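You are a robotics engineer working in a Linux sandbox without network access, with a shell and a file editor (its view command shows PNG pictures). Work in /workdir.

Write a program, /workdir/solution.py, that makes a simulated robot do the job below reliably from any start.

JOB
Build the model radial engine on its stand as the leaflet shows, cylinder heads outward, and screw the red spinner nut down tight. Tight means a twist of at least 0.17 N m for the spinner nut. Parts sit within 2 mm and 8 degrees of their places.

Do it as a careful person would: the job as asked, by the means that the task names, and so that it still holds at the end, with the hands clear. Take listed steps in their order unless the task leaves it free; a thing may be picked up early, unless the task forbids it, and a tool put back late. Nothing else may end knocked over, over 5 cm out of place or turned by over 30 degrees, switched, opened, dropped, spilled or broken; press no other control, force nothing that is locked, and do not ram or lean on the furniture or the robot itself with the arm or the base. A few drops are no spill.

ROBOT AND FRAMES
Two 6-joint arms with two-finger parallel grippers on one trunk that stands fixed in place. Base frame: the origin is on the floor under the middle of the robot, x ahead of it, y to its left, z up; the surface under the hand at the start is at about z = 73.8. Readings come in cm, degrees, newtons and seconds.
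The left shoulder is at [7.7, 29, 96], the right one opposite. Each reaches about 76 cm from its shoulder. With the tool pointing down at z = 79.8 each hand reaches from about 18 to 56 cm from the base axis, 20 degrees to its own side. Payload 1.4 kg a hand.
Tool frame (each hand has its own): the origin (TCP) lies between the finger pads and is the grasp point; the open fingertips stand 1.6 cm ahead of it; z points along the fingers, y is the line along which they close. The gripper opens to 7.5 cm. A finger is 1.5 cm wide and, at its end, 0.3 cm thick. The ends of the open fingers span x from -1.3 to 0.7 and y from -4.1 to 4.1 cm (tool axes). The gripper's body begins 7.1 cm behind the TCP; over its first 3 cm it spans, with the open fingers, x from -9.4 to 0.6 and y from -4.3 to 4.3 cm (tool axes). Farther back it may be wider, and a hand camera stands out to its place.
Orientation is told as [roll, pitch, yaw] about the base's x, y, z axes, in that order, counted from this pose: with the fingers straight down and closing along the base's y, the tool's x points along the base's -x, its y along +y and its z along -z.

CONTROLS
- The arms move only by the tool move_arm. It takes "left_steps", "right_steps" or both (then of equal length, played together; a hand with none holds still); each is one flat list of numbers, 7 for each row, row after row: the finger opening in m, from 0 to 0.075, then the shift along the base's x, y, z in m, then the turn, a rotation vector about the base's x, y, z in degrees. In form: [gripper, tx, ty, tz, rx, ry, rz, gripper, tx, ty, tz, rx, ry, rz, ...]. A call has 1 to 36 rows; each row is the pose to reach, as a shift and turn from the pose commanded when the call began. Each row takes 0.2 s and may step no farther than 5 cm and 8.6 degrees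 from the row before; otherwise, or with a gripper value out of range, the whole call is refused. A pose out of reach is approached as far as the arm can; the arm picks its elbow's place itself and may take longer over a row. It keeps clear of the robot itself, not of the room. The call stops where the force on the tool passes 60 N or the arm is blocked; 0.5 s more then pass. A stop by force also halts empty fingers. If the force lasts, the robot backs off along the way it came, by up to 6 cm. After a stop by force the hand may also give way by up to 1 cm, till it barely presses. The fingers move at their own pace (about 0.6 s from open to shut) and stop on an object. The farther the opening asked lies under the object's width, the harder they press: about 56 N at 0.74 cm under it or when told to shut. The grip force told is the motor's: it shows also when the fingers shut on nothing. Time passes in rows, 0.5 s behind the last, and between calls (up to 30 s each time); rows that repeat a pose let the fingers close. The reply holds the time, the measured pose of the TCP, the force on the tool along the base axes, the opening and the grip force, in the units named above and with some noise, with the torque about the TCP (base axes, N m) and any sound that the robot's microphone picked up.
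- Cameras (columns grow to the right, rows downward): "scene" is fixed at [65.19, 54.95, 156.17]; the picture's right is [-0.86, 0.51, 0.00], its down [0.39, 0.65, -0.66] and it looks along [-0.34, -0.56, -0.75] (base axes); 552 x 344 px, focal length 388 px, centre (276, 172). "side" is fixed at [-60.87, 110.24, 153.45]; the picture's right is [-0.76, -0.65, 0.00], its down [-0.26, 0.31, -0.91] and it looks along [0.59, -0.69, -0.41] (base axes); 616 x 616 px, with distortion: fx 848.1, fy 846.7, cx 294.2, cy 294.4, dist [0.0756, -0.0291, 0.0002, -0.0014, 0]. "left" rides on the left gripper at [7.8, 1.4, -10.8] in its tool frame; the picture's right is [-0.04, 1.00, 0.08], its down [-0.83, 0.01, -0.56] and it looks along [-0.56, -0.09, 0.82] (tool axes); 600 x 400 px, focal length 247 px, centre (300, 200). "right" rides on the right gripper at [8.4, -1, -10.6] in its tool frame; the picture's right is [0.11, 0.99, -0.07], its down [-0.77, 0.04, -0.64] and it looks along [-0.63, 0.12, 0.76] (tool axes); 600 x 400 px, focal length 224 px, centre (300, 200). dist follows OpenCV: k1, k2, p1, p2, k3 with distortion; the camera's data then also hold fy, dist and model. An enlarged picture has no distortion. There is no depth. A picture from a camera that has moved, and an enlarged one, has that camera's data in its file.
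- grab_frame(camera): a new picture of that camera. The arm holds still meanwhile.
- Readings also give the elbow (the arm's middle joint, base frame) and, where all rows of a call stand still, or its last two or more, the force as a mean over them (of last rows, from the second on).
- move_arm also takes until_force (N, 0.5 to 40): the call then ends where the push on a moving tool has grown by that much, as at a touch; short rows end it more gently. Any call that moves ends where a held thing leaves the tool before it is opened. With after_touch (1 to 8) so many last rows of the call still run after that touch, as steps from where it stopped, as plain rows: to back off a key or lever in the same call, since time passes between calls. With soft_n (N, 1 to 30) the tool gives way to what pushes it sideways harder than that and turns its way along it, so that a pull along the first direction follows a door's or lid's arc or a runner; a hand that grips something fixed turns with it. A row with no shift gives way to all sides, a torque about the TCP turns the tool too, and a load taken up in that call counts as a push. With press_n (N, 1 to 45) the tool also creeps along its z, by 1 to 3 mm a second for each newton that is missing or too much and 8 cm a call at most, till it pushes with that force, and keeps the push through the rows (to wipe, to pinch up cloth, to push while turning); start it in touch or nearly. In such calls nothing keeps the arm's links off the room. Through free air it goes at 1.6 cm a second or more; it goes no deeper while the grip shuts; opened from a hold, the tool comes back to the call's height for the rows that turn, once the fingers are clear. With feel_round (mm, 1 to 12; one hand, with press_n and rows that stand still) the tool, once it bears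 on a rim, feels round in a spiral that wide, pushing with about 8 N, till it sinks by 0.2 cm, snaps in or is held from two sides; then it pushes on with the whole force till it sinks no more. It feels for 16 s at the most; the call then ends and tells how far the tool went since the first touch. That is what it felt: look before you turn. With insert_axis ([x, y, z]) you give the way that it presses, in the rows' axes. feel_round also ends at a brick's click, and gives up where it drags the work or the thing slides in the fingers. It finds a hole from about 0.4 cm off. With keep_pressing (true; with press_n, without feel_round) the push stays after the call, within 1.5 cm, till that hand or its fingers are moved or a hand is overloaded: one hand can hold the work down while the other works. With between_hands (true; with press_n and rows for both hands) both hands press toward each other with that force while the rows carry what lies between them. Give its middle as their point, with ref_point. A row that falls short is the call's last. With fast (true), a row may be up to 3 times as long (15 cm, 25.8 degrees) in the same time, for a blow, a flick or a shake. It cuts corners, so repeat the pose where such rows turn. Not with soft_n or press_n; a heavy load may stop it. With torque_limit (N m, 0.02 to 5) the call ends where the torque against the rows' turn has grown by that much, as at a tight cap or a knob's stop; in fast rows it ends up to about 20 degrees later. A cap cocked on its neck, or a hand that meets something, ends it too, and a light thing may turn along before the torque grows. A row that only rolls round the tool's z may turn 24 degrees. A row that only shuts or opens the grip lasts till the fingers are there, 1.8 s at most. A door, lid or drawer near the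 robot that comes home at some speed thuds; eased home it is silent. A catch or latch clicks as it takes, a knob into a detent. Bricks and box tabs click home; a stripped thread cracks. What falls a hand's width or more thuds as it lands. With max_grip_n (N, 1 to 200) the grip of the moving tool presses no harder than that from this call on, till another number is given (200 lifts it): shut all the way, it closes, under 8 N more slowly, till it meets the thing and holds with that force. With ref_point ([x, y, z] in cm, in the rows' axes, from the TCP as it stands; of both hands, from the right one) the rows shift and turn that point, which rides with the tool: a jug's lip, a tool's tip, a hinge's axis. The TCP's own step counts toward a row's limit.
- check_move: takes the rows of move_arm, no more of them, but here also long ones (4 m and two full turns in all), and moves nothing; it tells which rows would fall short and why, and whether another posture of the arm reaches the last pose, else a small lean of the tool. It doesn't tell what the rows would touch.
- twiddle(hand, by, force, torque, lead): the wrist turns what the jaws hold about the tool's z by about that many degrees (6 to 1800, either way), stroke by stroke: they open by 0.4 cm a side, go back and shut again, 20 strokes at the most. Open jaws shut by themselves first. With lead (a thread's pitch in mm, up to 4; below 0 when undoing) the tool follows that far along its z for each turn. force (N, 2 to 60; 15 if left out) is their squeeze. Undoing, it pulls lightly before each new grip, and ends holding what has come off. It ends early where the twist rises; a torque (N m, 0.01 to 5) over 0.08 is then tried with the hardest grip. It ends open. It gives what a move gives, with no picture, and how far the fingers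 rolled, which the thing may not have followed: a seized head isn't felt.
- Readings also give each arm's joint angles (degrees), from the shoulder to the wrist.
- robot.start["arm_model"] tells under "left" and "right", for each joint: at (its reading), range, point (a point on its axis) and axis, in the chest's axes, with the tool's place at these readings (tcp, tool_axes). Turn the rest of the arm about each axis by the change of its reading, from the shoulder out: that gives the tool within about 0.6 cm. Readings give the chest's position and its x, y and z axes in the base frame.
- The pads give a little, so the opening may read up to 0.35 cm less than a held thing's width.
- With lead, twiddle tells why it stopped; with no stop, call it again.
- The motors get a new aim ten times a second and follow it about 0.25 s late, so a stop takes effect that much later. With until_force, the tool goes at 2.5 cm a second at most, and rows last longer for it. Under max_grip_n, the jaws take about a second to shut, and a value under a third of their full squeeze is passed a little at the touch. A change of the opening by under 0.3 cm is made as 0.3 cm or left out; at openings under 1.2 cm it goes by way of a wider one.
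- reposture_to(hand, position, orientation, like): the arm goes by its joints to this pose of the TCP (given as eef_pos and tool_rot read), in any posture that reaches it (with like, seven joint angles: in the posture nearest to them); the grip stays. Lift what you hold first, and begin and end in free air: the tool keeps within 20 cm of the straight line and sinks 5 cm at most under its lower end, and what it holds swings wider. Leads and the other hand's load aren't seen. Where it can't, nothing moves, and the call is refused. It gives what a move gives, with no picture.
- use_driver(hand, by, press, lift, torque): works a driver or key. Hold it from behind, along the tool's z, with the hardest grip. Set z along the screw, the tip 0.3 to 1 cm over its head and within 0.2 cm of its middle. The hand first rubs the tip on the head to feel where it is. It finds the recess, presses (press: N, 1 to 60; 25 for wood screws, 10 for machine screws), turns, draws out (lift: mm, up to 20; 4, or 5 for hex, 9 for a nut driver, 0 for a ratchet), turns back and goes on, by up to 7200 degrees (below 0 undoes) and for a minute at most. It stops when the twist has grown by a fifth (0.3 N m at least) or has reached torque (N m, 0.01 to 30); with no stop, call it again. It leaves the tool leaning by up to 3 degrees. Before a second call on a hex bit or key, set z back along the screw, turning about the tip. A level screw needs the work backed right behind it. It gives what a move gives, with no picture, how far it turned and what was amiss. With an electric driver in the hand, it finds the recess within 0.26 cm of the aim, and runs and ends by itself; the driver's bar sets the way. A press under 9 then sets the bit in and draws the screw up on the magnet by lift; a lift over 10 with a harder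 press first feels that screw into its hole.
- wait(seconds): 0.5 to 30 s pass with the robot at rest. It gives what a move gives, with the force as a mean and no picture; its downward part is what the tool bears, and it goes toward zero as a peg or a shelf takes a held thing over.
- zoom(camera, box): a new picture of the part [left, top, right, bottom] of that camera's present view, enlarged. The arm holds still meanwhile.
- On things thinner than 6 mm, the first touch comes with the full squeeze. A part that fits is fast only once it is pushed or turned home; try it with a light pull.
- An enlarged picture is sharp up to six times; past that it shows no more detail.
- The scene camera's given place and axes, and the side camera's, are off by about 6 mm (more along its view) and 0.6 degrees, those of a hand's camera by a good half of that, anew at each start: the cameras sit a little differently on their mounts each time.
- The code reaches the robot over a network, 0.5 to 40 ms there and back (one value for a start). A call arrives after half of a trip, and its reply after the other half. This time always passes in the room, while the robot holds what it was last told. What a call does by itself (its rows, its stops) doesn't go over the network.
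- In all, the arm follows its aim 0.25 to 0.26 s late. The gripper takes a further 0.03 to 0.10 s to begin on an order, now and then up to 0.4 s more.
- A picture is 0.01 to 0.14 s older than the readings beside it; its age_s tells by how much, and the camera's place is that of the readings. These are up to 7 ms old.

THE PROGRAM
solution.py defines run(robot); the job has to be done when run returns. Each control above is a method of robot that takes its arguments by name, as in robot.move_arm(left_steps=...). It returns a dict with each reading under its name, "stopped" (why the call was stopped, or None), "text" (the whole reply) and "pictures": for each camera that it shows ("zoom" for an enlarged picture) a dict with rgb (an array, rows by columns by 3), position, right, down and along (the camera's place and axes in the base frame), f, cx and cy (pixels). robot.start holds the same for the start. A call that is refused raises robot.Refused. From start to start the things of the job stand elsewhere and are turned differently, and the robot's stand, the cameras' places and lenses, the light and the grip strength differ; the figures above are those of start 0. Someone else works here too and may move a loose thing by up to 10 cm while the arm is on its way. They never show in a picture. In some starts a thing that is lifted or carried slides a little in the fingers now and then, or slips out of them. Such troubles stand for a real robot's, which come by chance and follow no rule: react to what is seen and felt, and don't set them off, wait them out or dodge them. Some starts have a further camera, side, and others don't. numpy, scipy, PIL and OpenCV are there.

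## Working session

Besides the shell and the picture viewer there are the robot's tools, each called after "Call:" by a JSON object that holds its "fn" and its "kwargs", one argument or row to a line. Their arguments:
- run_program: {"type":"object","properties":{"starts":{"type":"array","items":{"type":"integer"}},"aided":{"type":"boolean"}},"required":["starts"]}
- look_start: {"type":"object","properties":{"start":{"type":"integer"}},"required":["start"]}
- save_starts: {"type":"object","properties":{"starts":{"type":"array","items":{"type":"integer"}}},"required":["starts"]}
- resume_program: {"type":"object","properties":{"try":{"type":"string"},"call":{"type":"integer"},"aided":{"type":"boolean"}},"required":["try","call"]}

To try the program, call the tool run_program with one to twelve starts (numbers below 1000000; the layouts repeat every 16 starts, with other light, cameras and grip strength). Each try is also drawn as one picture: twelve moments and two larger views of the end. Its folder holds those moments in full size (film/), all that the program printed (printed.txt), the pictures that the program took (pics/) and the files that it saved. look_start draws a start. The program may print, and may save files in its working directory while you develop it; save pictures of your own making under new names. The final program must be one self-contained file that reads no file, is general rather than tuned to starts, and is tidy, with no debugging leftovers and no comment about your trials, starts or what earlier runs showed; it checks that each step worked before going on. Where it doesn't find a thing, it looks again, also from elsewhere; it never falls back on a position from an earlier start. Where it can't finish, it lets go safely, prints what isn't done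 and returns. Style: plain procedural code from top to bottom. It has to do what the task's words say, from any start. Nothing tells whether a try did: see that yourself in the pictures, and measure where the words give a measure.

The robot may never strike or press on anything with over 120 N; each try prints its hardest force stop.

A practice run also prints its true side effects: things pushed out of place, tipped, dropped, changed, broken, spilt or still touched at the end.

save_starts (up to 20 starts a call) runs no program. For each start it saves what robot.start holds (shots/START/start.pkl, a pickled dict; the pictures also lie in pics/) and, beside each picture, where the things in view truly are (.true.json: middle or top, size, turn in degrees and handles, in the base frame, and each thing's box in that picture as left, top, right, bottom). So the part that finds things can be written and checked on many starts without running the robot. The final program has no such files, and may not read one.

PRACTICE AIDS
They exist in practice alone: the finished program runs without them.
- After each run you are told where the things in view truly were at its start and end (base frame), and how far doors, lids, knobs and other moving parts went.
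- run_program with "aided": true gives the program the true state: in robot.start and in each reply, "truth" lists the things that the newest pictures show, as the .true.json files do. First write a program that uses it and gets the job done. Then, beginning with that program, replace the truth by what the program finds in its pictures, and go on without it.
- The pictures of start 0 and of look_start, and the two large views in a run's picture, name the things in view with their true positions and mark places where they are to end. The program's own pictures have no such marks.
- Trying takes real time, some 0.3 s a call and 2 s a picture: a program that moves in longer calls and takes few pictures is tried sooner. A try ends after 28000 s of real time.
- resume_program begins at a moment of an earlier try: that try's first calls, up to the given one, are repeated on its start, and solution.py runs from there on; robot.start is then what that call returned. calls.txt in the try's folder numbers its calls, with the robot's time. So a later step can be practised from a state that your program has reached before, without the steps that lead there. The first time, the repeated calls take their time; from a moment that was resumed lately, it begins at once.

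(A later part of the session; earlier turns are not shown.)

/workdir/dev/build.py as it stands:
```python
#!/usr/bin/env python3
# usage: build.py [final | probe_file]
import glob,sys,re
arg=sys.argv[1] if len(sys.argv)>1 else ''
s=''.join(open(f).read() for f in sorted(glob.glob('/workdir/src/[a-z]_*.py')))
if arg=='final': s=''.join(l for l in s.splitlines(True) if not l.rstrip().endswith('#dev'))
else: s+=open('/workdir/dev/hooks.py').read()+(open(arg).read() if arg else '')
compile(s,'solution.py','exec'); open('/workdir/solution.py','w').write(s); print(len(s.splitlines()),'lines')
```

```bash
cd /workdir && grep -h "KEY\|SLID\|BAD GRIP\|REPLAN\|ASKEW" runs/028_*/log.txt | cut -c1-170 | sed 's/^\[[^]]*\] //' | sort | uniq -c | sort -rn | head -20; cp -r src tmp/src_c8; python3 dev/build.py final; sed -n 1,520p solution.py
```

```text
      8 KEY stopped in row 3 (right hand) the torque grew by the amount asked; the commanded pose is now the measured one
      2 KEY stopped in row 5 (right hand) the torque grew by the amount asked; the commanded pose is now the measured one
      2 KEY stopped in row 4 (right hand) the torque grew by the amount asked; the commanded pose is now the measured one
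      1 plan cylinder 932 [33.49 26.37] [('l', 2.4, 14), ('l', 2.4, 14), ('r', 3.8, 45), ('r', 2.9, 30), ('r', 0.3, 14), ('r', 0.3, 14)] ASKEW  
      1 plan cylinder 426 [ 65.96 -39.2 ] [('r', 3.9, 40), ('r', 3.4, 38), ('r', 3.0, 30), ('r', 3.7, 45), ('l', 0.3, 14), ('l', 0.4, 15)] ASKEW  
      1 held [0.86] 221 [-0.17  0.    0.2   0.18 -0.   -0.07] gap 5.08 SLID
      1 REPLAN pick
      1 KEY stopped in row 7 (left hand) the torque grew by the amount asked; the commanded pose is now the measured one
      1 KEY stopped in row 17 (right hand) the torque grew by the amount asked; the commanded pose is now the measured one
      1 KEY stopped in row 15 (right hand) the torque grew by the amount asked; the commanded pose is now the measured one
      1 KEY stopped in row 14 (right hand) the torque grew by the amount asked; the commanded pose is now the measured one
      1 KEY stopped in row 11 (right hand) the torque grew by the amount asked; the commanded pose is now the measured one
      1 KEY stopped in row 10 (right hand) the torque grew by the amount asked; the commanded pose is now the measured one
      1 BAD GRIP 3.74
2057 lines
"""Builds the model radial engine on its stand and screws its spinner nut tight.

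Everything is found by fitting the edges of known shapes to the hand cameras' pictures. The stand, seen from several
places, also gives the arms' errors and the kit's size. Each part is then looked at, gripped, measured in the fingers
against the engine, lowered into its seat and looked at again; what is moved or dropped is searched for anew.

Lengths are in cm, angles in degrees, poses are 4 x 4 matrices. The record w holds all that is known of the world.
"""
from itertools import product
from types import SimpleNamespace as Record

import cv2
import numpy as np
from scipy import ndimage
from scipy.optimize import least_squares
from scipy.sparse.csgraph import dijkstra
from scipy.spatial import ConvexHull
from scipy.spatial.distance import cdist
from scipy.spatial.transform import Rotation


# ---------------------------------------------------------------- geometry

def unit(v):
    v = np.asarray(v, float)
    return v / np.maximum(np.linalg.norm(v, axis=-1, keepdims=True), 1e-12)


def shift(*xyz):
    pose = np.eye(4)
    pose[:3, 3] = np.ravel(xyz)
    return pose


def spin(axis, angle):
    """Turn about the x (0), y (1) or z (2) axis; an array of angles gives an array of poses."""
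    angle = np.radians(angle)
    i, j = (axis + 1) % 3, (axis + 2) % 3
    pose = np.tile(np.eye(4), np.shape(angle) + (1, 1))
    pose[..., i, i] = pose[..., j, j] = np.cos(angle)
    pose[..., j, i] = np.sin(angle)
    pose[..., i, j] = -np.sin(angle)
    return pose


def inverse(pose):
    return np.linalg.inv(pose)


def carry(pose, points):
    return np.asarray(points) @ pose[:3, :3].T + pose[:3, 3]


def nudged(pose, step):
    """The pose shifted by step[:3] and turned about its own origin by the rotation vector step[3:]."""
    out = pose.copy()
    out[:3, :3] = cv2.Rodrigues(np.radians(np.asarray(step[3:], float)))[0] @ pose[:3, :3]
    out[:3, 3] += step[:3]
    return out


def offset(start, end):
    """The step that nudges start onto end."""
    turn = Rotation.from_matrix(end[..., :3, :3] @ start[..., :3, :3].swapaxes(-1, -2)).as_rotvec(degrees=True)
    return np.concatenate([end[..., :3, 3] - start[..., :3, 3], turn], -1)


def length(v):
    return np.linalg.norm(v, axis=-1)


def angle_between(a, b):
    return np.degrees(np.arccos(np.clip(np.sum(unit(a) * unit(b), axis=-1), -1, 1)))


def lean(pose):
    return angle_between(pose[..., :3, 2], (0, 0, 1))


def heading(pose):
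    return np.degrees(np.arctan2(pose[1, 0], pose[0, 0]))


def upright(pose):
    return shift(pose[:3, 3]) @ spin(2, heading(pose))


def raised(pose, step):
    out = pose.copy()
    out[..., :3, 3] += step
    return out


def close_to(one, other, distance, angle):
    return length(offset(one, other) / np.repeat((distance, angle), 3)) < 1


# ---------------------------------------------------------------- the arms' kinematics

SIDE = {"left": 1, "right": -1}
OTHER = {"left": "right", "right": "left"}
SHOULDER = {"left": np.array([6, 30, 96.0]), "right": np.array([6, -30, 96.0])}
SHOULDER_OUT, UPPER_ARM, FOREARM, FOREARM_BEND, WRIST = 2.0, 26.4, 25.224, 13.76, 7.4
WRIST_TO_TCP = np.array([4.4, 0, 16.63])
JOINT_LOW = np.array([-148, -88, 14, -88, 2, -118.0])
JOINT_HIGH = np.array([173, 118, 175, 88, 178, 118.0])
POINT_DOWN = np.diag([-1.0, 1, -1, 1])


def links(hand, q):
    """Poses of shoulder, elbow, wrist, wrist's end and tool at the joint angles q."""
    q, side = np.asarray(q, float), SIDE[hand]
    shoulder = shift(SHOULDER[hand]) @ spin(2, -side * q[..., 0]) @ shift(SHOULDER_OUT, 0, 0) @ spin(1, q[..., 1])
    elbow = shoulder @ shift(0, 0, UPPER_ARM) @ spin(1, q[..., 2] - FOREARM_BEND)
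    wrist = elbow @ shift(0, 0, FOREARM) @ spin(1, q[..., 3] + FOREARM_BEND)
    end = wrist @ shift(0, 0, WRIST) @ spin(0, side * (90 - q[..., 4]))
    return shoulder, elbow, wrist, end, end @ spin(2, -side * q[..., 5]) @ shift(WRIST_TO_TCP)


def tool_at(hand, q):
    return links(hand, q)[-1]


def joints_for(arm, pose):
    """Joint angles for tool poses, and how many degrees they keep from their limits (below 0: out of reach)."""
    side, axes = SIDE[arm.hand], pose[..., :3, :3]
    end = pose[..., :3, 3] - axes @ WRIST_TO_TCP - SHOULDER[arm.hand]
    swing = np.degrees(np.arctan2(end[..., 1], end[..., 0]))
    local = spin(2, -swing)[..., :3, :3] @ axes
    pitch = np.arctan2(local[..., 0, 2], local[..., 2, 2]) % (2 * np.pi)
    out = length(end[..., :2]) - SHOULDER_OUT - WRIST * np.sin(pitch)
    up = end[..., 2] - WRIST * np.cos(pitch)
    stretch = (out ** 2 + up ** 2 - UPPER_ARM ** 2 - FOREARM ** 2) / (2 * UPPER_ARM * FOREARM)
    bend = np.arccos(np.clip(stretch, -1, 1))
    rise = np.degrees(np.arctan2(out, up) - np.arctan2(FOREARM * np.sin(bend), UPPER_ARM + FOREARM * np.cos(bend)))
    elbow = np.degrees(bend) + FOREARM_BEND
    q = np.stack([-side * swing, rise, elbow, np.degrees(pitch) - rise - elbow,
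                  90 + side * np.degrees(np.arcsin(np.clip(local[..., 1, 2], -1, 1))),
                  -side * np.degrees(np.arctan2(local[..., 1, 0], local[..., 1, 1]))], -1)
    room = np.minimum(q - arm.errors[:6] - JOINT_LOW, JOINT_HIGH + arm.errors[:6] - q).min(-1)
    return q, np.minimum(room, 60 * (1 - stretch))


# ---------------------------------------------------------------- shapes: edges to look for, solids that hide and block

def solid(points):
    """The convex hull of the points."""
    points = np.reshape(points, (-1, 3))
    hull = ConvexHull(points)
    middle = (points.min(0) + points.max(0)) / 2
    planes = hull.equations[np.unique(hull.equations.round(3), axis=0, return_index=True)[1]]
    return Record(planes=planes, corners=points[hull.vertices], middle=middle, radius=length(points - middle).max())


def loft(rings, filled=True, drawn=True):
    """A surface through rings of points. Its edge samples hold place, direction, both face normals and length."""
    rings = np.asarray(rings, float)
    ahead = np.roll(rings, -1, 1)
    faces = unit(np.cross(ahead[1:] - rings[:-1], rings[1:] - ahead[:-1]))
    edges = np.vstack([np.dstack([rings[:-1], rings[1:], faces, np.roll(faces, 1, 1)]).reshape(-1, 12),
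                       np.dstack([rings[1:-1], ahead[1:-1], faces[:-1], faces[1:]]).reshape(-1, 12)])
    span = edges[:, 3:6] - edges[:, :3]
    counts = np.ceil(length(span) / 0.0913).astype(int) * drawn
    index = np.repeat(np.arange(len(edges)), counts)
    along = (np.arange(len(index)) - (np.cumsum(counts) - counts)[index] + 0.5) / counts[index]
    samples = np.c_[edges[index, :3] + along[:, None] * span[index], unit(span[index]), edges[index, 6:],
                    length(span[index]) / counts[index]]
    return Record(edges=samples, solids=[solid(rings)] if filled else [])


def lathe(profile, pose=np.eye(4), sides=48, **options):
    """A turned surface; the profile lists (radius, height), from below outward and up."""
    angle = np.arange(sides) * 2 * np.pi / sides
    return loft([carry(pose, np.c_[r * np.cos(angle), r * np.sin(angle), np.full(sides, z)]) for r, z in profile],
                **options)


def slab(sections, pose=np.eye(4), **options):
    """A body of rectangular sections (x0, x1, y0, y1, z), from below upward."""
    rings = [[(x0, y0, z), (x1, y0, z), (x1, y1, z), (x0, y1, z)] for x0, x1, y0, y1, z in sections]
    rings = [[np.mean(rings[0], 0)] * 4] + rings + [[np.mean(rings[-1], 0)] * 4]
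    return loft(carry(pose, rings), **options)


def box(x0, x1, y0, y1, z0, z1, pose=np.eye(4), **options):
    return slab([(x0, x1, y0, y1, z0), (x0, x1, y0, y1, z1)], pose, **options)


def rod(start, end, radius, **options):
    span = np.subtract(end, start)
    pose = shift(start) @ spin(2, np.degrees(np.arctan2(span[1], span[0]))) @ spin(1, angle_between(span, (0, 0, 1)))
    return lathe([(0, 0), (radius, 0), (radius, length(span)), (0, length(span))], pose, 16, **options)


def joined(*pieces):
    edges = np.vstack([piece.edges for piece in pieces])
    solids = [one for piece in pieces for one in piece.solids]
    corners = np.vstack([one.corners for one in solids])
    return Record(edges=edges, sharp=angle_between(edges[:, 6:9], edges[:, 9:12]) > 33, solids=solids,
                  middles=np.array([one.middle for one in solids]), radii=np.array([one.radius for one in solids]),
                  hull=solid(corners))


def scaled(shape, factor):
    solids = [Record(planes=one.planes * (1, 1, 1, factor), corners=one.corners * factor, middle=one.middle * factor,
                     radius=one.radius * factor) for one in shape.solids]
    return joined(Record(edges=shape.edges * np.r_[[factor] * 3, np.ones(9), factor], solids=solids))


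def moved(shape, pose):
    directions = shape.edges[:, 3:12].reshape(-1, 3) @ pose[:3, :3].T
    edges = np.c_[carry(pose, shape.edges[:, :3]), directions.reshape(-1, 9), shape.edges[:, 12]]
    return Record(edges=edges, solids=[solid(carry(pose, one.corners)) for one in shape.solids])


def skin(shape, spacing):
    """Points spread over the surface of a shape's solids."""
    points = [one.corners for one in shape.solids]
    for one in shape.solids:
        for triangle in one.corners[ConvexHull(one.corners).simplices]:
            n = int(2 * np.ptp(triangle, axis=0).max() / spacing) + 1
            points.append(np.array([(i, j, n - i - j) for i in range(n + 1) for j in range(n + 1 - i)]) @ triangle / n)
    points = np.vstack(points)
    return points[np.unique((points / spacing).round(), axis=0, return_index=True)[1]]


def distances(points, bodies, reach):
    """How far each point is from the bodies, given as (shape, pose): reach at the most, below 0 inside."""
    nearest = np.full(len(points), float(reach))
    for shape, pose in bodies:
        apart = points - carry(pose, shape.hull.middle)
        index = np.flatnonzero(np.einsum("ij,ij->i", apart, apart) < (shape.hull.radius + reach) ** 2)
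        if len(index):
            local = (points[index] - pose[:3, 3]) @ pose[:3, :3]
            close = cdist(shape.middles, local) < shape.radii[:, None] + reach
            for k in np.flatnonzero(close.any(1)):
                planes, which = shape.solids[k].planes, index[close[k]]
                nearest[which] = np.minimum(nearest[which], (planes[:, :3] @ local[close[k]].T + planes[:, 3:]).max(0))
    return nearest


def hidden(points, eye, bodies):
    """Which points the bodies hide from the eye."""
    covered = np.zeros(len(points), bool)
    for shape, pose in bodies:
        back = inverse(pose)
        origin = carry(back, eye)
        rays = carry(back, points) - origin
        far = length(rays)
        middles = shape.middles - origin
        nearest = np.clip(middles @ rays.T / far, 0, far)
        passing = (middles ** 2).sum(1)[:, None] - nearest * (2 * middles @ rays.T / far - nearest)
        close = passing < shape.radii[:, None] ** 2
        for k in np.flatnonzero(close.any(1)):
            which = np.flatnonzero(close[k] & ~covered)
            planes = shape.solids[k].planes
            slope = rays[which] @ planes[:, :3].T + 1e-12
            crossing = -(planes[:, :3] @ origin + planes[:, 3] + 0.012) / slope
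            entry = np.where(slope < 0, crossing, 0).max(1, initial=0)
            covered[which] = entry < np.where(slope > 0, crossing, 1).min(1, initial=1)
    return covered


# ---------------------------------------------------------------- the kit and the gripper, at nominal size

PLATE_RADIUS, PLATE_TOP, CASE_TOP, SOCKET_DEPTH, PIN_HEIGHT = 9.7, 3.2, 6.21, 1.2, 0.615
SHAFT_LENGTH, BORE, CYLINDER_OUT, BARREL_HEIGHT = 9.8, 0.528, 7.18, 1.61
PIN_ANGLES = 10 + 40 * np.arange(9)


def stand_shape():
    """Foot, plate, crankcase with its square socket, and two pins for each cylinder."""
    pin = [(0, 0), (0.234, 0), (0.234, 0.335), (0.199, 0.466), (0.129, 0.568), (0, PIN_HEIGHT)]
    case = [(0, PLATE_TOP), (4.221, PLATE_TOP), (4.221, 5.976), (4.039, CASE_TOP), (0, CASE_TOP)]
    floor = CASE_TOP - SOCKET_DEPTH
    return joined(lathe([(0, 0), (7.74, 0), (7.74, 0.95), (0, 0.95)]),
                  lathe([(0, 2.608), (PLATE_RADIUS, 2.608), (PLATE_RADIUS, 3.144), (0, PLATE_TOP)], sides=96),
                  lathe(case, sides=72),
                  lathe([(2.5, CASE_TOP), (2.008, CASE_TOP), (2.008, floor), (0, floor)], spin(2, 45), 4, filled=False),
                  *[lathe(pin, spin(2, angle) @ shift(out, 0, PLATE_TOP), 16)
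                    for angle, out in product(PIN_ANGLES, (5.517, 8.43))])


def crankshaft_shape():
    return joined(box(-1.365, 1.365, -1.365, 1.365, 0, 1.17),
                  lathe([(0, 1.2), (0.492, 1.2), (0.492, 8.605), (0.252, 8.81)]),
                  lathe([(0.252, 8.81), (0.252, 9.77), (0.21, SHAFT_LENGTH), (0, SHAFT_LENGTH)], sides=24))


def rocker_shape(side):
    around = np.radians(np.add.outer([0, 90, 180, 270], [0, 30, 60, 90]).ravel())
    corners = (2.2, 0.7 * side) + np.repeat([(0.3, 0.2), (-0.3, 0.2), (-0.3, -0.2), (0.3, -0.2)], 4, 0)
    levels = [(0.002, 1.906), (0.095, 1.931), (0.165, 2.0), (0.19, 2.096), (0.19, 2.773), (0.165, 2.868),
              (0.095, 2.938), (0.002, 2.963)]
    rings = [np.c_[corners + r * np.c_[np.cos(around), np.sin(around)], np.full(16, z)] for r, z in levels]
    return loft([[rings[0].mean(0)] * 16, *rings, [rings[-1].mean(0)] * 16])


def cylinder_shape(fine):
    """The head points along x."""
    axis = shift(0, 0, BARREL_HEIGHT) @ spin(1, 90)
    profiles = [[(0, -2.71), (1.096, -2.71), (1.096, -2.49), (0, -2.49)],
                [(0, 1.93), (1.094, 1.93), (0.904, 2.325), (0, 2.325)]]
    if fine:
        fins = [(-2.392 + 0.241 * k, 1.245) for k in range(13)] + [(0.615 + 0.241 * k, 1.395) for k in range(6)]
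        profiles += [[(0, x), (r, x), (r, x + 0.11), (0, x + 0.11)] for x, r in fins]
        profiles += [[(0.95, -2.49), (0.95, 0.615)], [(1.113, 0.615), (1.113, 1.93)]]
    else:
        profiles += [[(1.245, -2.392), (1.245, 0.615)], [(0, 0.615), (1.395, 0.615), (1.395, 1.93), (0, 1.93)]]
    return joined(box(-2.397, 2.0, -0.8, 0.8, 0, 0.744), *[lathe(profile, axis, 32) for profile in profiles],
                  *[rod((-2.612, 0.304 * side, 2.857), (1.9, 0.711 * side, 2.93), 0.09) for side in (1, -1)],
                  rocker_shape(1), rocker_shape(-1))


def disc_shape(*rim):
    return joined(lathe([(BORE, 0), (rim[0][0], 0), *rim, (BORE, rim[-1][1]), (BORE, 0)]))


def gear_shape(root, height, teeth):
    return joined(disc_shape((root, height)), *[box(root - 0.03, root + 0.1, -0.116, 0.116, 0.05, height - 0.055, turn)
                                                for turn in spin(2, np.arange(teeth) * 360 / teeth)])


def ring_shape(fine):
    turns = spin(2, np.arange(0, 360, 20))
    stud = [(0, 1.045), (0.188, 1.045), (0.188, 1.288), (0, 1.288)]
    wall = [(3.007, 0), (4, 0), (4, 0.904), (3.859, 1.045), (3.148, 1.045), (3.007, 0.904), (3.007, 0), (4, 0)]
    return joined(lathe(wall, sides=72, filled=False),
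                  *[box(3.04, 3.92, -0.62, 0.62, 0, 0.95, turn, drawn=False) for turn in turns],
                  *[lathe(stud, turn @ shift(3.508, 0, 0), 12) for turn in turns if fine])


def propeller_shape():
    around = np.arange(24) * np.pi / 12
    sections = [(1.1, 0.748, 0.45, 24), (2.99, 0.852, 0.35, 22), (5.44, 1.292, 0.15, 14), (8.47, 1.237, 0.1, 11),
                (10.42, 0.863, 0.1, 9), (11.23, 0.307, 0.05, 9), (11.23, 0, 0, 0)]
    rings = [carry(shift(x, 0, 0.7) @ spin(0, twist), np.c_[0 * around, wide * np.cos(around), thick * np.sin(around)])
             for x, wide, thick, twist in sections]
    return joined(disc_shape((1.4, 1.4)), loft(rings), loft(carry(spin(2, 180), rings)))


def nut_shape():
    return joined(lathe([(0, 0), (1.306, 0), (1.306, 0.971), (1.171, 1.65), (0.824, 2.3), (0.06, 2.95), (0, 2.95)]))


def resize_kit(w, scale):
    """Describes the stand and each kind of part, in the leaflet's order, at the given size.

    period: the turn after which a part looks the same (0: round); tooth: the same for its fine shape;
    rests: turns about its x axis at which it can lie; colour: against a board of (100, 100, 100)."""
    table = [
        ("crankshaft", crankshaft_shape(), None, 90, 0, (0, 97), (65, 69, 76)),
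        ("cylinder", cylinder_shape(False), cylinder_shape(True), 360, 0, (0, 75, -75, 105, -105, 180), (19, 20, 21)),
        ("brass gear", disc_shape((2.9, 1.3)), gear_shape(2.833, 1.308, 44), 0, 360 / 44, (0,), (52, 43, 19)),
        ("ignition ring", ring_shape(False), ring_shape(True), 0, 20, (0,), (55, 38, 20)),
        ("gear cover", disc_shape((2.7, 0.89), (1.9, 1.4)), None, 0, 0, (0, 180, 90), (57, 67, 77)),
        ("steel gear", disc_shape((1.695, 1.1)), gear_shape(1.609, 1.106, 26), 0, 360 / 26, (0, 90), (62, 67, 74)),
        ("nose case", disc_shape((2.0, 0.89), (1.2, 1.4)), None, 0, 0, (0, 180, 90), (31, 45, 61)),
        ("spacer", disc_shape((1.1, 1.1)), None, 0, 0, (0, 90), (19, 20, 21)),
        ("propeller", propeller_shape(), None, 180, 0, (0,), (72, 52, 40)),
        ("spinner nut", nut_shape(), None, 0, 0, (0, 100), (57, 21, 20))]
    w.scale, w.stand_shape, w.kinds = scale, scaled(stand_shape(), scale), {}
    for name, rough, fine, period, tooth, rests, colour in table:
        shape = scaled(rough, scale)
        w.kinds[name] = Record(name=name, shape=shape, fine=scaled(fine, scale) if fine else shape, period=period,
                               tooth=tooth, rests=[resting(shape, spin(0, angle)) for angle in rests],
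                               colour=np.array(colour), skin=skin(shape, 0.7),
                               count=len(PIN_ANGLES) if name == "cylinder" else 1)


def resting(shape, pose, floor=0.0):
    """The pose raised or lowered so that the shape touches the floor."""
    return shift(0, 0, floor - carry(pose, shape.hull.corners)[:, 2].min()) @ pose


def finger_shape():
    """The finger on the tool's +y side, with the gripper shut."""
    sections = [(-6.232, 0.608, 0.34, 2.277, -4.7), (-2.888, 0.619, 0.095, 0.741, -1.045),
                (-0.611, 0.625, 0, 0.296, 1.45), (-0.361, 0.475, 0.02, 0.216, 1.6), (0.175, 0.175, 0.1, 0.1, 1.6)]
    rings = [[(x0, y0, z), (x1, y0, z), (x1, y1, z), (x0, min(y1, 1.04), z)] for x0, x1, y0, y1, z in sections]
    return joined(loft(rings, filled=False), loft(rings[:2], drawn=False), loft(rings[1:], drawn=False),
                  slab([(-9.8, 0.6, 0.3, 2.3, -6.9), (-9.8, 0.6, 0.3, 2.3, -5.2), (-6.2, 0.6, 0.34, 2.27, -4.7)],
                       drawn=False))


FINGER = finger_shape()
MIRROR = np.diag([1.0, -1, 1, 1])
PALM = joined(box(-9.4, 0.6, -4.3, 4.3, -8.8, -7.1), box(-9.4, -6, -1.7, 1.7, -11.2, -8.8),
              rod((-4.4, 0, -8.8), (-4.4, 0, -20), 3.0))
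WRIST_MOTORS = skin(joined(rod((3, 0, 6.5), (-11, 0, 6.5), 3.5), rod((0, -4, 0), (0, 4, 0), 3.8)), 1.6)
HAND_BULK = joined(box(-11, 11, -7, 7, -16, 2), box(-16, 0, -6, 6, -30, -16))
FOREARM_BULK = joined(rod((0, 0, -4), (0, 0, FOREARM + 4), 6))
TRUNK = joined(slab([(-10, x, -44.5, 44.5, z) for x, z in ((15, 77.6), (16.5, 79.2), (16.5, 86.8), (15, 88.4))]),
               rod((0, 0, 86), (0, 0, 160), 8),
               *[rod(shoulder - (0, 0, 10), shoulder + (0, 0, 5), 9) for shoulder in SHOULDER.values()])


def gripper_bodies(tool, gap):
    return [(PALM, tool), (FINGER, tool @ shift(0, gap / 2, 0)), (FINGER, tool @ MIRROR @ shift(0, gap / 2, 0))]


# ---------------------------------------------------------------- fitting shapes to pictures

def as_view(picture):
    """A picture with its camera's pose; own lists the bodies of the gripper that it rides on."""
    pose = shift(picture["position"])
    axes = np.c_[picture["right"], picture["down"], picture["along"]]
    pose[:3, :3] = Rotation.from_matrix(axes).as_matrix()
    return Record(rgb=np.asarray(picture["rgb"], np.uint8), pose=pose, f=picture["f"], own=[],
                  centre=np.array([picture["cx"], picture["cy"]]) - 0.5)


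def project(view, points):
    local = (points - view.pose[:3, 3]) @ view.pose[:3, :3]
    return view.centre + view.f * local[..., :2] / np.maximum(local[..., 2:], 0.1)


def sight(view, pixels):
    flat = (np.asarray(pixels, float) - view.centre) / view.f
    return unit(flat @ view.pose[:3, :2].T + view.pose[:3, 2])


def in_frame(view, pixels, border=2):
    return np.all((pixels > border) & (pixels < np.array(view.rgb.shape[1::-1]) - 1 - border), axis=-1)


def cropped(view, point, radius):
    """The part of a view that shows what lies within a radius of a point."""
    right = unit(np.cross(view.pose[:3, 1], point - view.pose[:3, 3]))
    down = np.cross(unit(point - view.pose[:3, 3]), right)
    corners = point + radius * np.array([right + down, right - down, down - right, -right - down])
    full = np.array(view.rgb.shape[1::-1])
    ahead = carry(inverse(view.pose), corners)[:, 2].min() > 1
    pixels = project(view, corners) if ahead else np.array([(0, 0), full])
    low = np.clip(pixels.min(0) - 8, 0, full - 4).astype(int)
    high = np.clip(pixels.max(0) + 8, low + 4, full).astype(int)
    return Record(rgb=view.rgb[low[1]:high[1], low[0]:high[0]], pose=view.pose, f=view.f, centre=view.centre - low,
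                  own=view.own, smoothed={})


def smoothed(view, blur):
    """The picture blurred, with its dark tones spread and its colours stressed."""
    if blur not in view.smoothed:
        tones = np.sqrt(cv2.GaussianBlur(view.rgb.astype(np.float32), (0, 0), blur) + 8) * 20
        mix = np.array([[0.33, 0.34, 0.33], [0.7, -0.7, 0], [0.4, 0.4, -0.8]], np.float32)
        view.smoothed[blur] = cv2.transform(tones, mix)
    return view.smoothed[blur]


def sample(image, pixels):
    pixels = np.asarray(pixels, np.float32)
    return cv2.remap(image, pixels, None, cv2.INTER_LINEAR, borderMode=cv2.BORDER_REPLICATE)


def outline(view, shape, pose, others=(), spacing=3.0):
    """Evenly spread points on the edges that should show: index in the shape, place, direction and weight."""
    edges = shape.edges
    toward = carry(inverse(pose), view.pose[:3, 3]) - edges[:, :3]
    first = np.einsum("ij,ij->i", toward, edges[:, 6:9]) > 0
    second = np.einsum("ij,ij->i", toward, edges[:, 9:12]) > 0
    index = np.flatnonzero((first != second) | (shape.sharp & first))
    toward = toward[index]
    extent = view.f * edges[index, 12] * length(np.cross(edges[index, 3:6], toward)) / length(toward) ** 2
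    weights = np.diff(np.floor(np.cumsum(extent) / spacing), prepend=0)
    index, weights = index[weights > 0], weights[weights > 0]
    points = carry(pose, edges[index, :3])
    keep = in_frame(view, project(view, points))
    keep[keep] = ~hidden(points[keep], view.pose[:3, 3], [(shape, pose), *view.own, *others])
    return index[keep], points[keep], edges[index[keep], 3:6] @ pose[:3, :3].T, weights[keep]


def across(view, points, directions):
    """Pixels of edge points and the edges' normals in the picture."""
    pixels = project(view, points)
    along = unit(project(view, points + 0.01 * directions) - pixels)
    return pixels, along[:, ::-1] * (1, -1)


def edge_peaks(view, pixels, normals, blur, reach):
    """Along each normal: the offsets of the picture's edges that run the same way, and their strengths (0 to 1)."""
    stride = max(0.5, blur / 1.5)
    steps = np.arange(-np.ceil(reach / stride) - 2, np.ceil(reach / stride) + 3) * stride
    line = pixels[:, None] + steps[:, None] * normals[:, None]
    beside = normals[:, None, ::-1] * (1.0, -1.0) * max(1.0, blur)
    one, two = sample(smoothed(view, blur), line + beside), sample(smoothed(view, blur), line - beside)
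    slope = length((one + two)[:, 2:] - (one + two)[:, :-2]) / (4 * stride)
    sideways = length(one - two)[:, 2:-2] / (2 * max(1.0, blur))
    before, here, after = slope[:, :-2], slope[:, 1:-1], slope[:, 2:]
    contrast = here * np.hypot(blur, 0.8) * 2.5
    strength = ((here > before) & (here >= after)) * contrast ** 2 / (contrast ** 2 + 12.0 ** 2)
    strength *= here ** 2 / (here ** 2 + 4 * sideways ** 2 + 1e-9)
    fraction = np.clip((after - before) / np.maximum(2 * (2 * here - before - after), 1e-6), -0.5, 0.5)
    return steps[2:-2] + stride * fraction, strength


def pixel_rates(view, points, pixels, normals):
    """How far each edge point moves along its normal in the picture for a shift along x, y and z."""
    depth = (points - view.pose[:3, 3]) @ view.pose[:3, 2]
    local = np.c_[normals * view.f, -np.sum(normals * (pixels - view.centre), 1)] / depth[:, None]
    return local @ view.pose[:3, :3].T


def stiffness(shifts, turns, axes=np.eye(3)):
    """Weights of a belief about a pose, from its spreads along and about the given axes."""
    frame = np.kron(np.eye(2), axes[:3, :3])
    return frame @ np.diag(1 / np.r_[np.ones(3) * shifts, np.ones(3) * turns] ** 2) @ frame.T


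def fit(views, shape, pose, belief, others=(), slack=0.25, expected=None):
    """Moves a shape from a pose that is off by about slack until its edges lie on those in the views."""
    expected = pose if expected is None else expected
    result = Record(pose=pose, support=0.0, seen=0.0, weights=belief)
    views = [cropped(view, carry(pose, shape.hull.middle), 1.2 * shape.hull.radius + 4 * slack) for view in views]
    scales = [view.f / length(pose[:3, 3] - view.pose[:3, 3]) for view in views]
    rounds = max(1, int(np.ceil(np.log(slack * max(scales) / 0.7) / np.log(1.6)))) + 2
    for stage in range(rounds):
        sets = []
        for view, scale in zip(views, scales):
            spread = max(0.7, slack * scale / 1.6 ** stage)
            blur = 0.7 if spread < 2.5 else 1.5 if spread < 6 else 3.0
```

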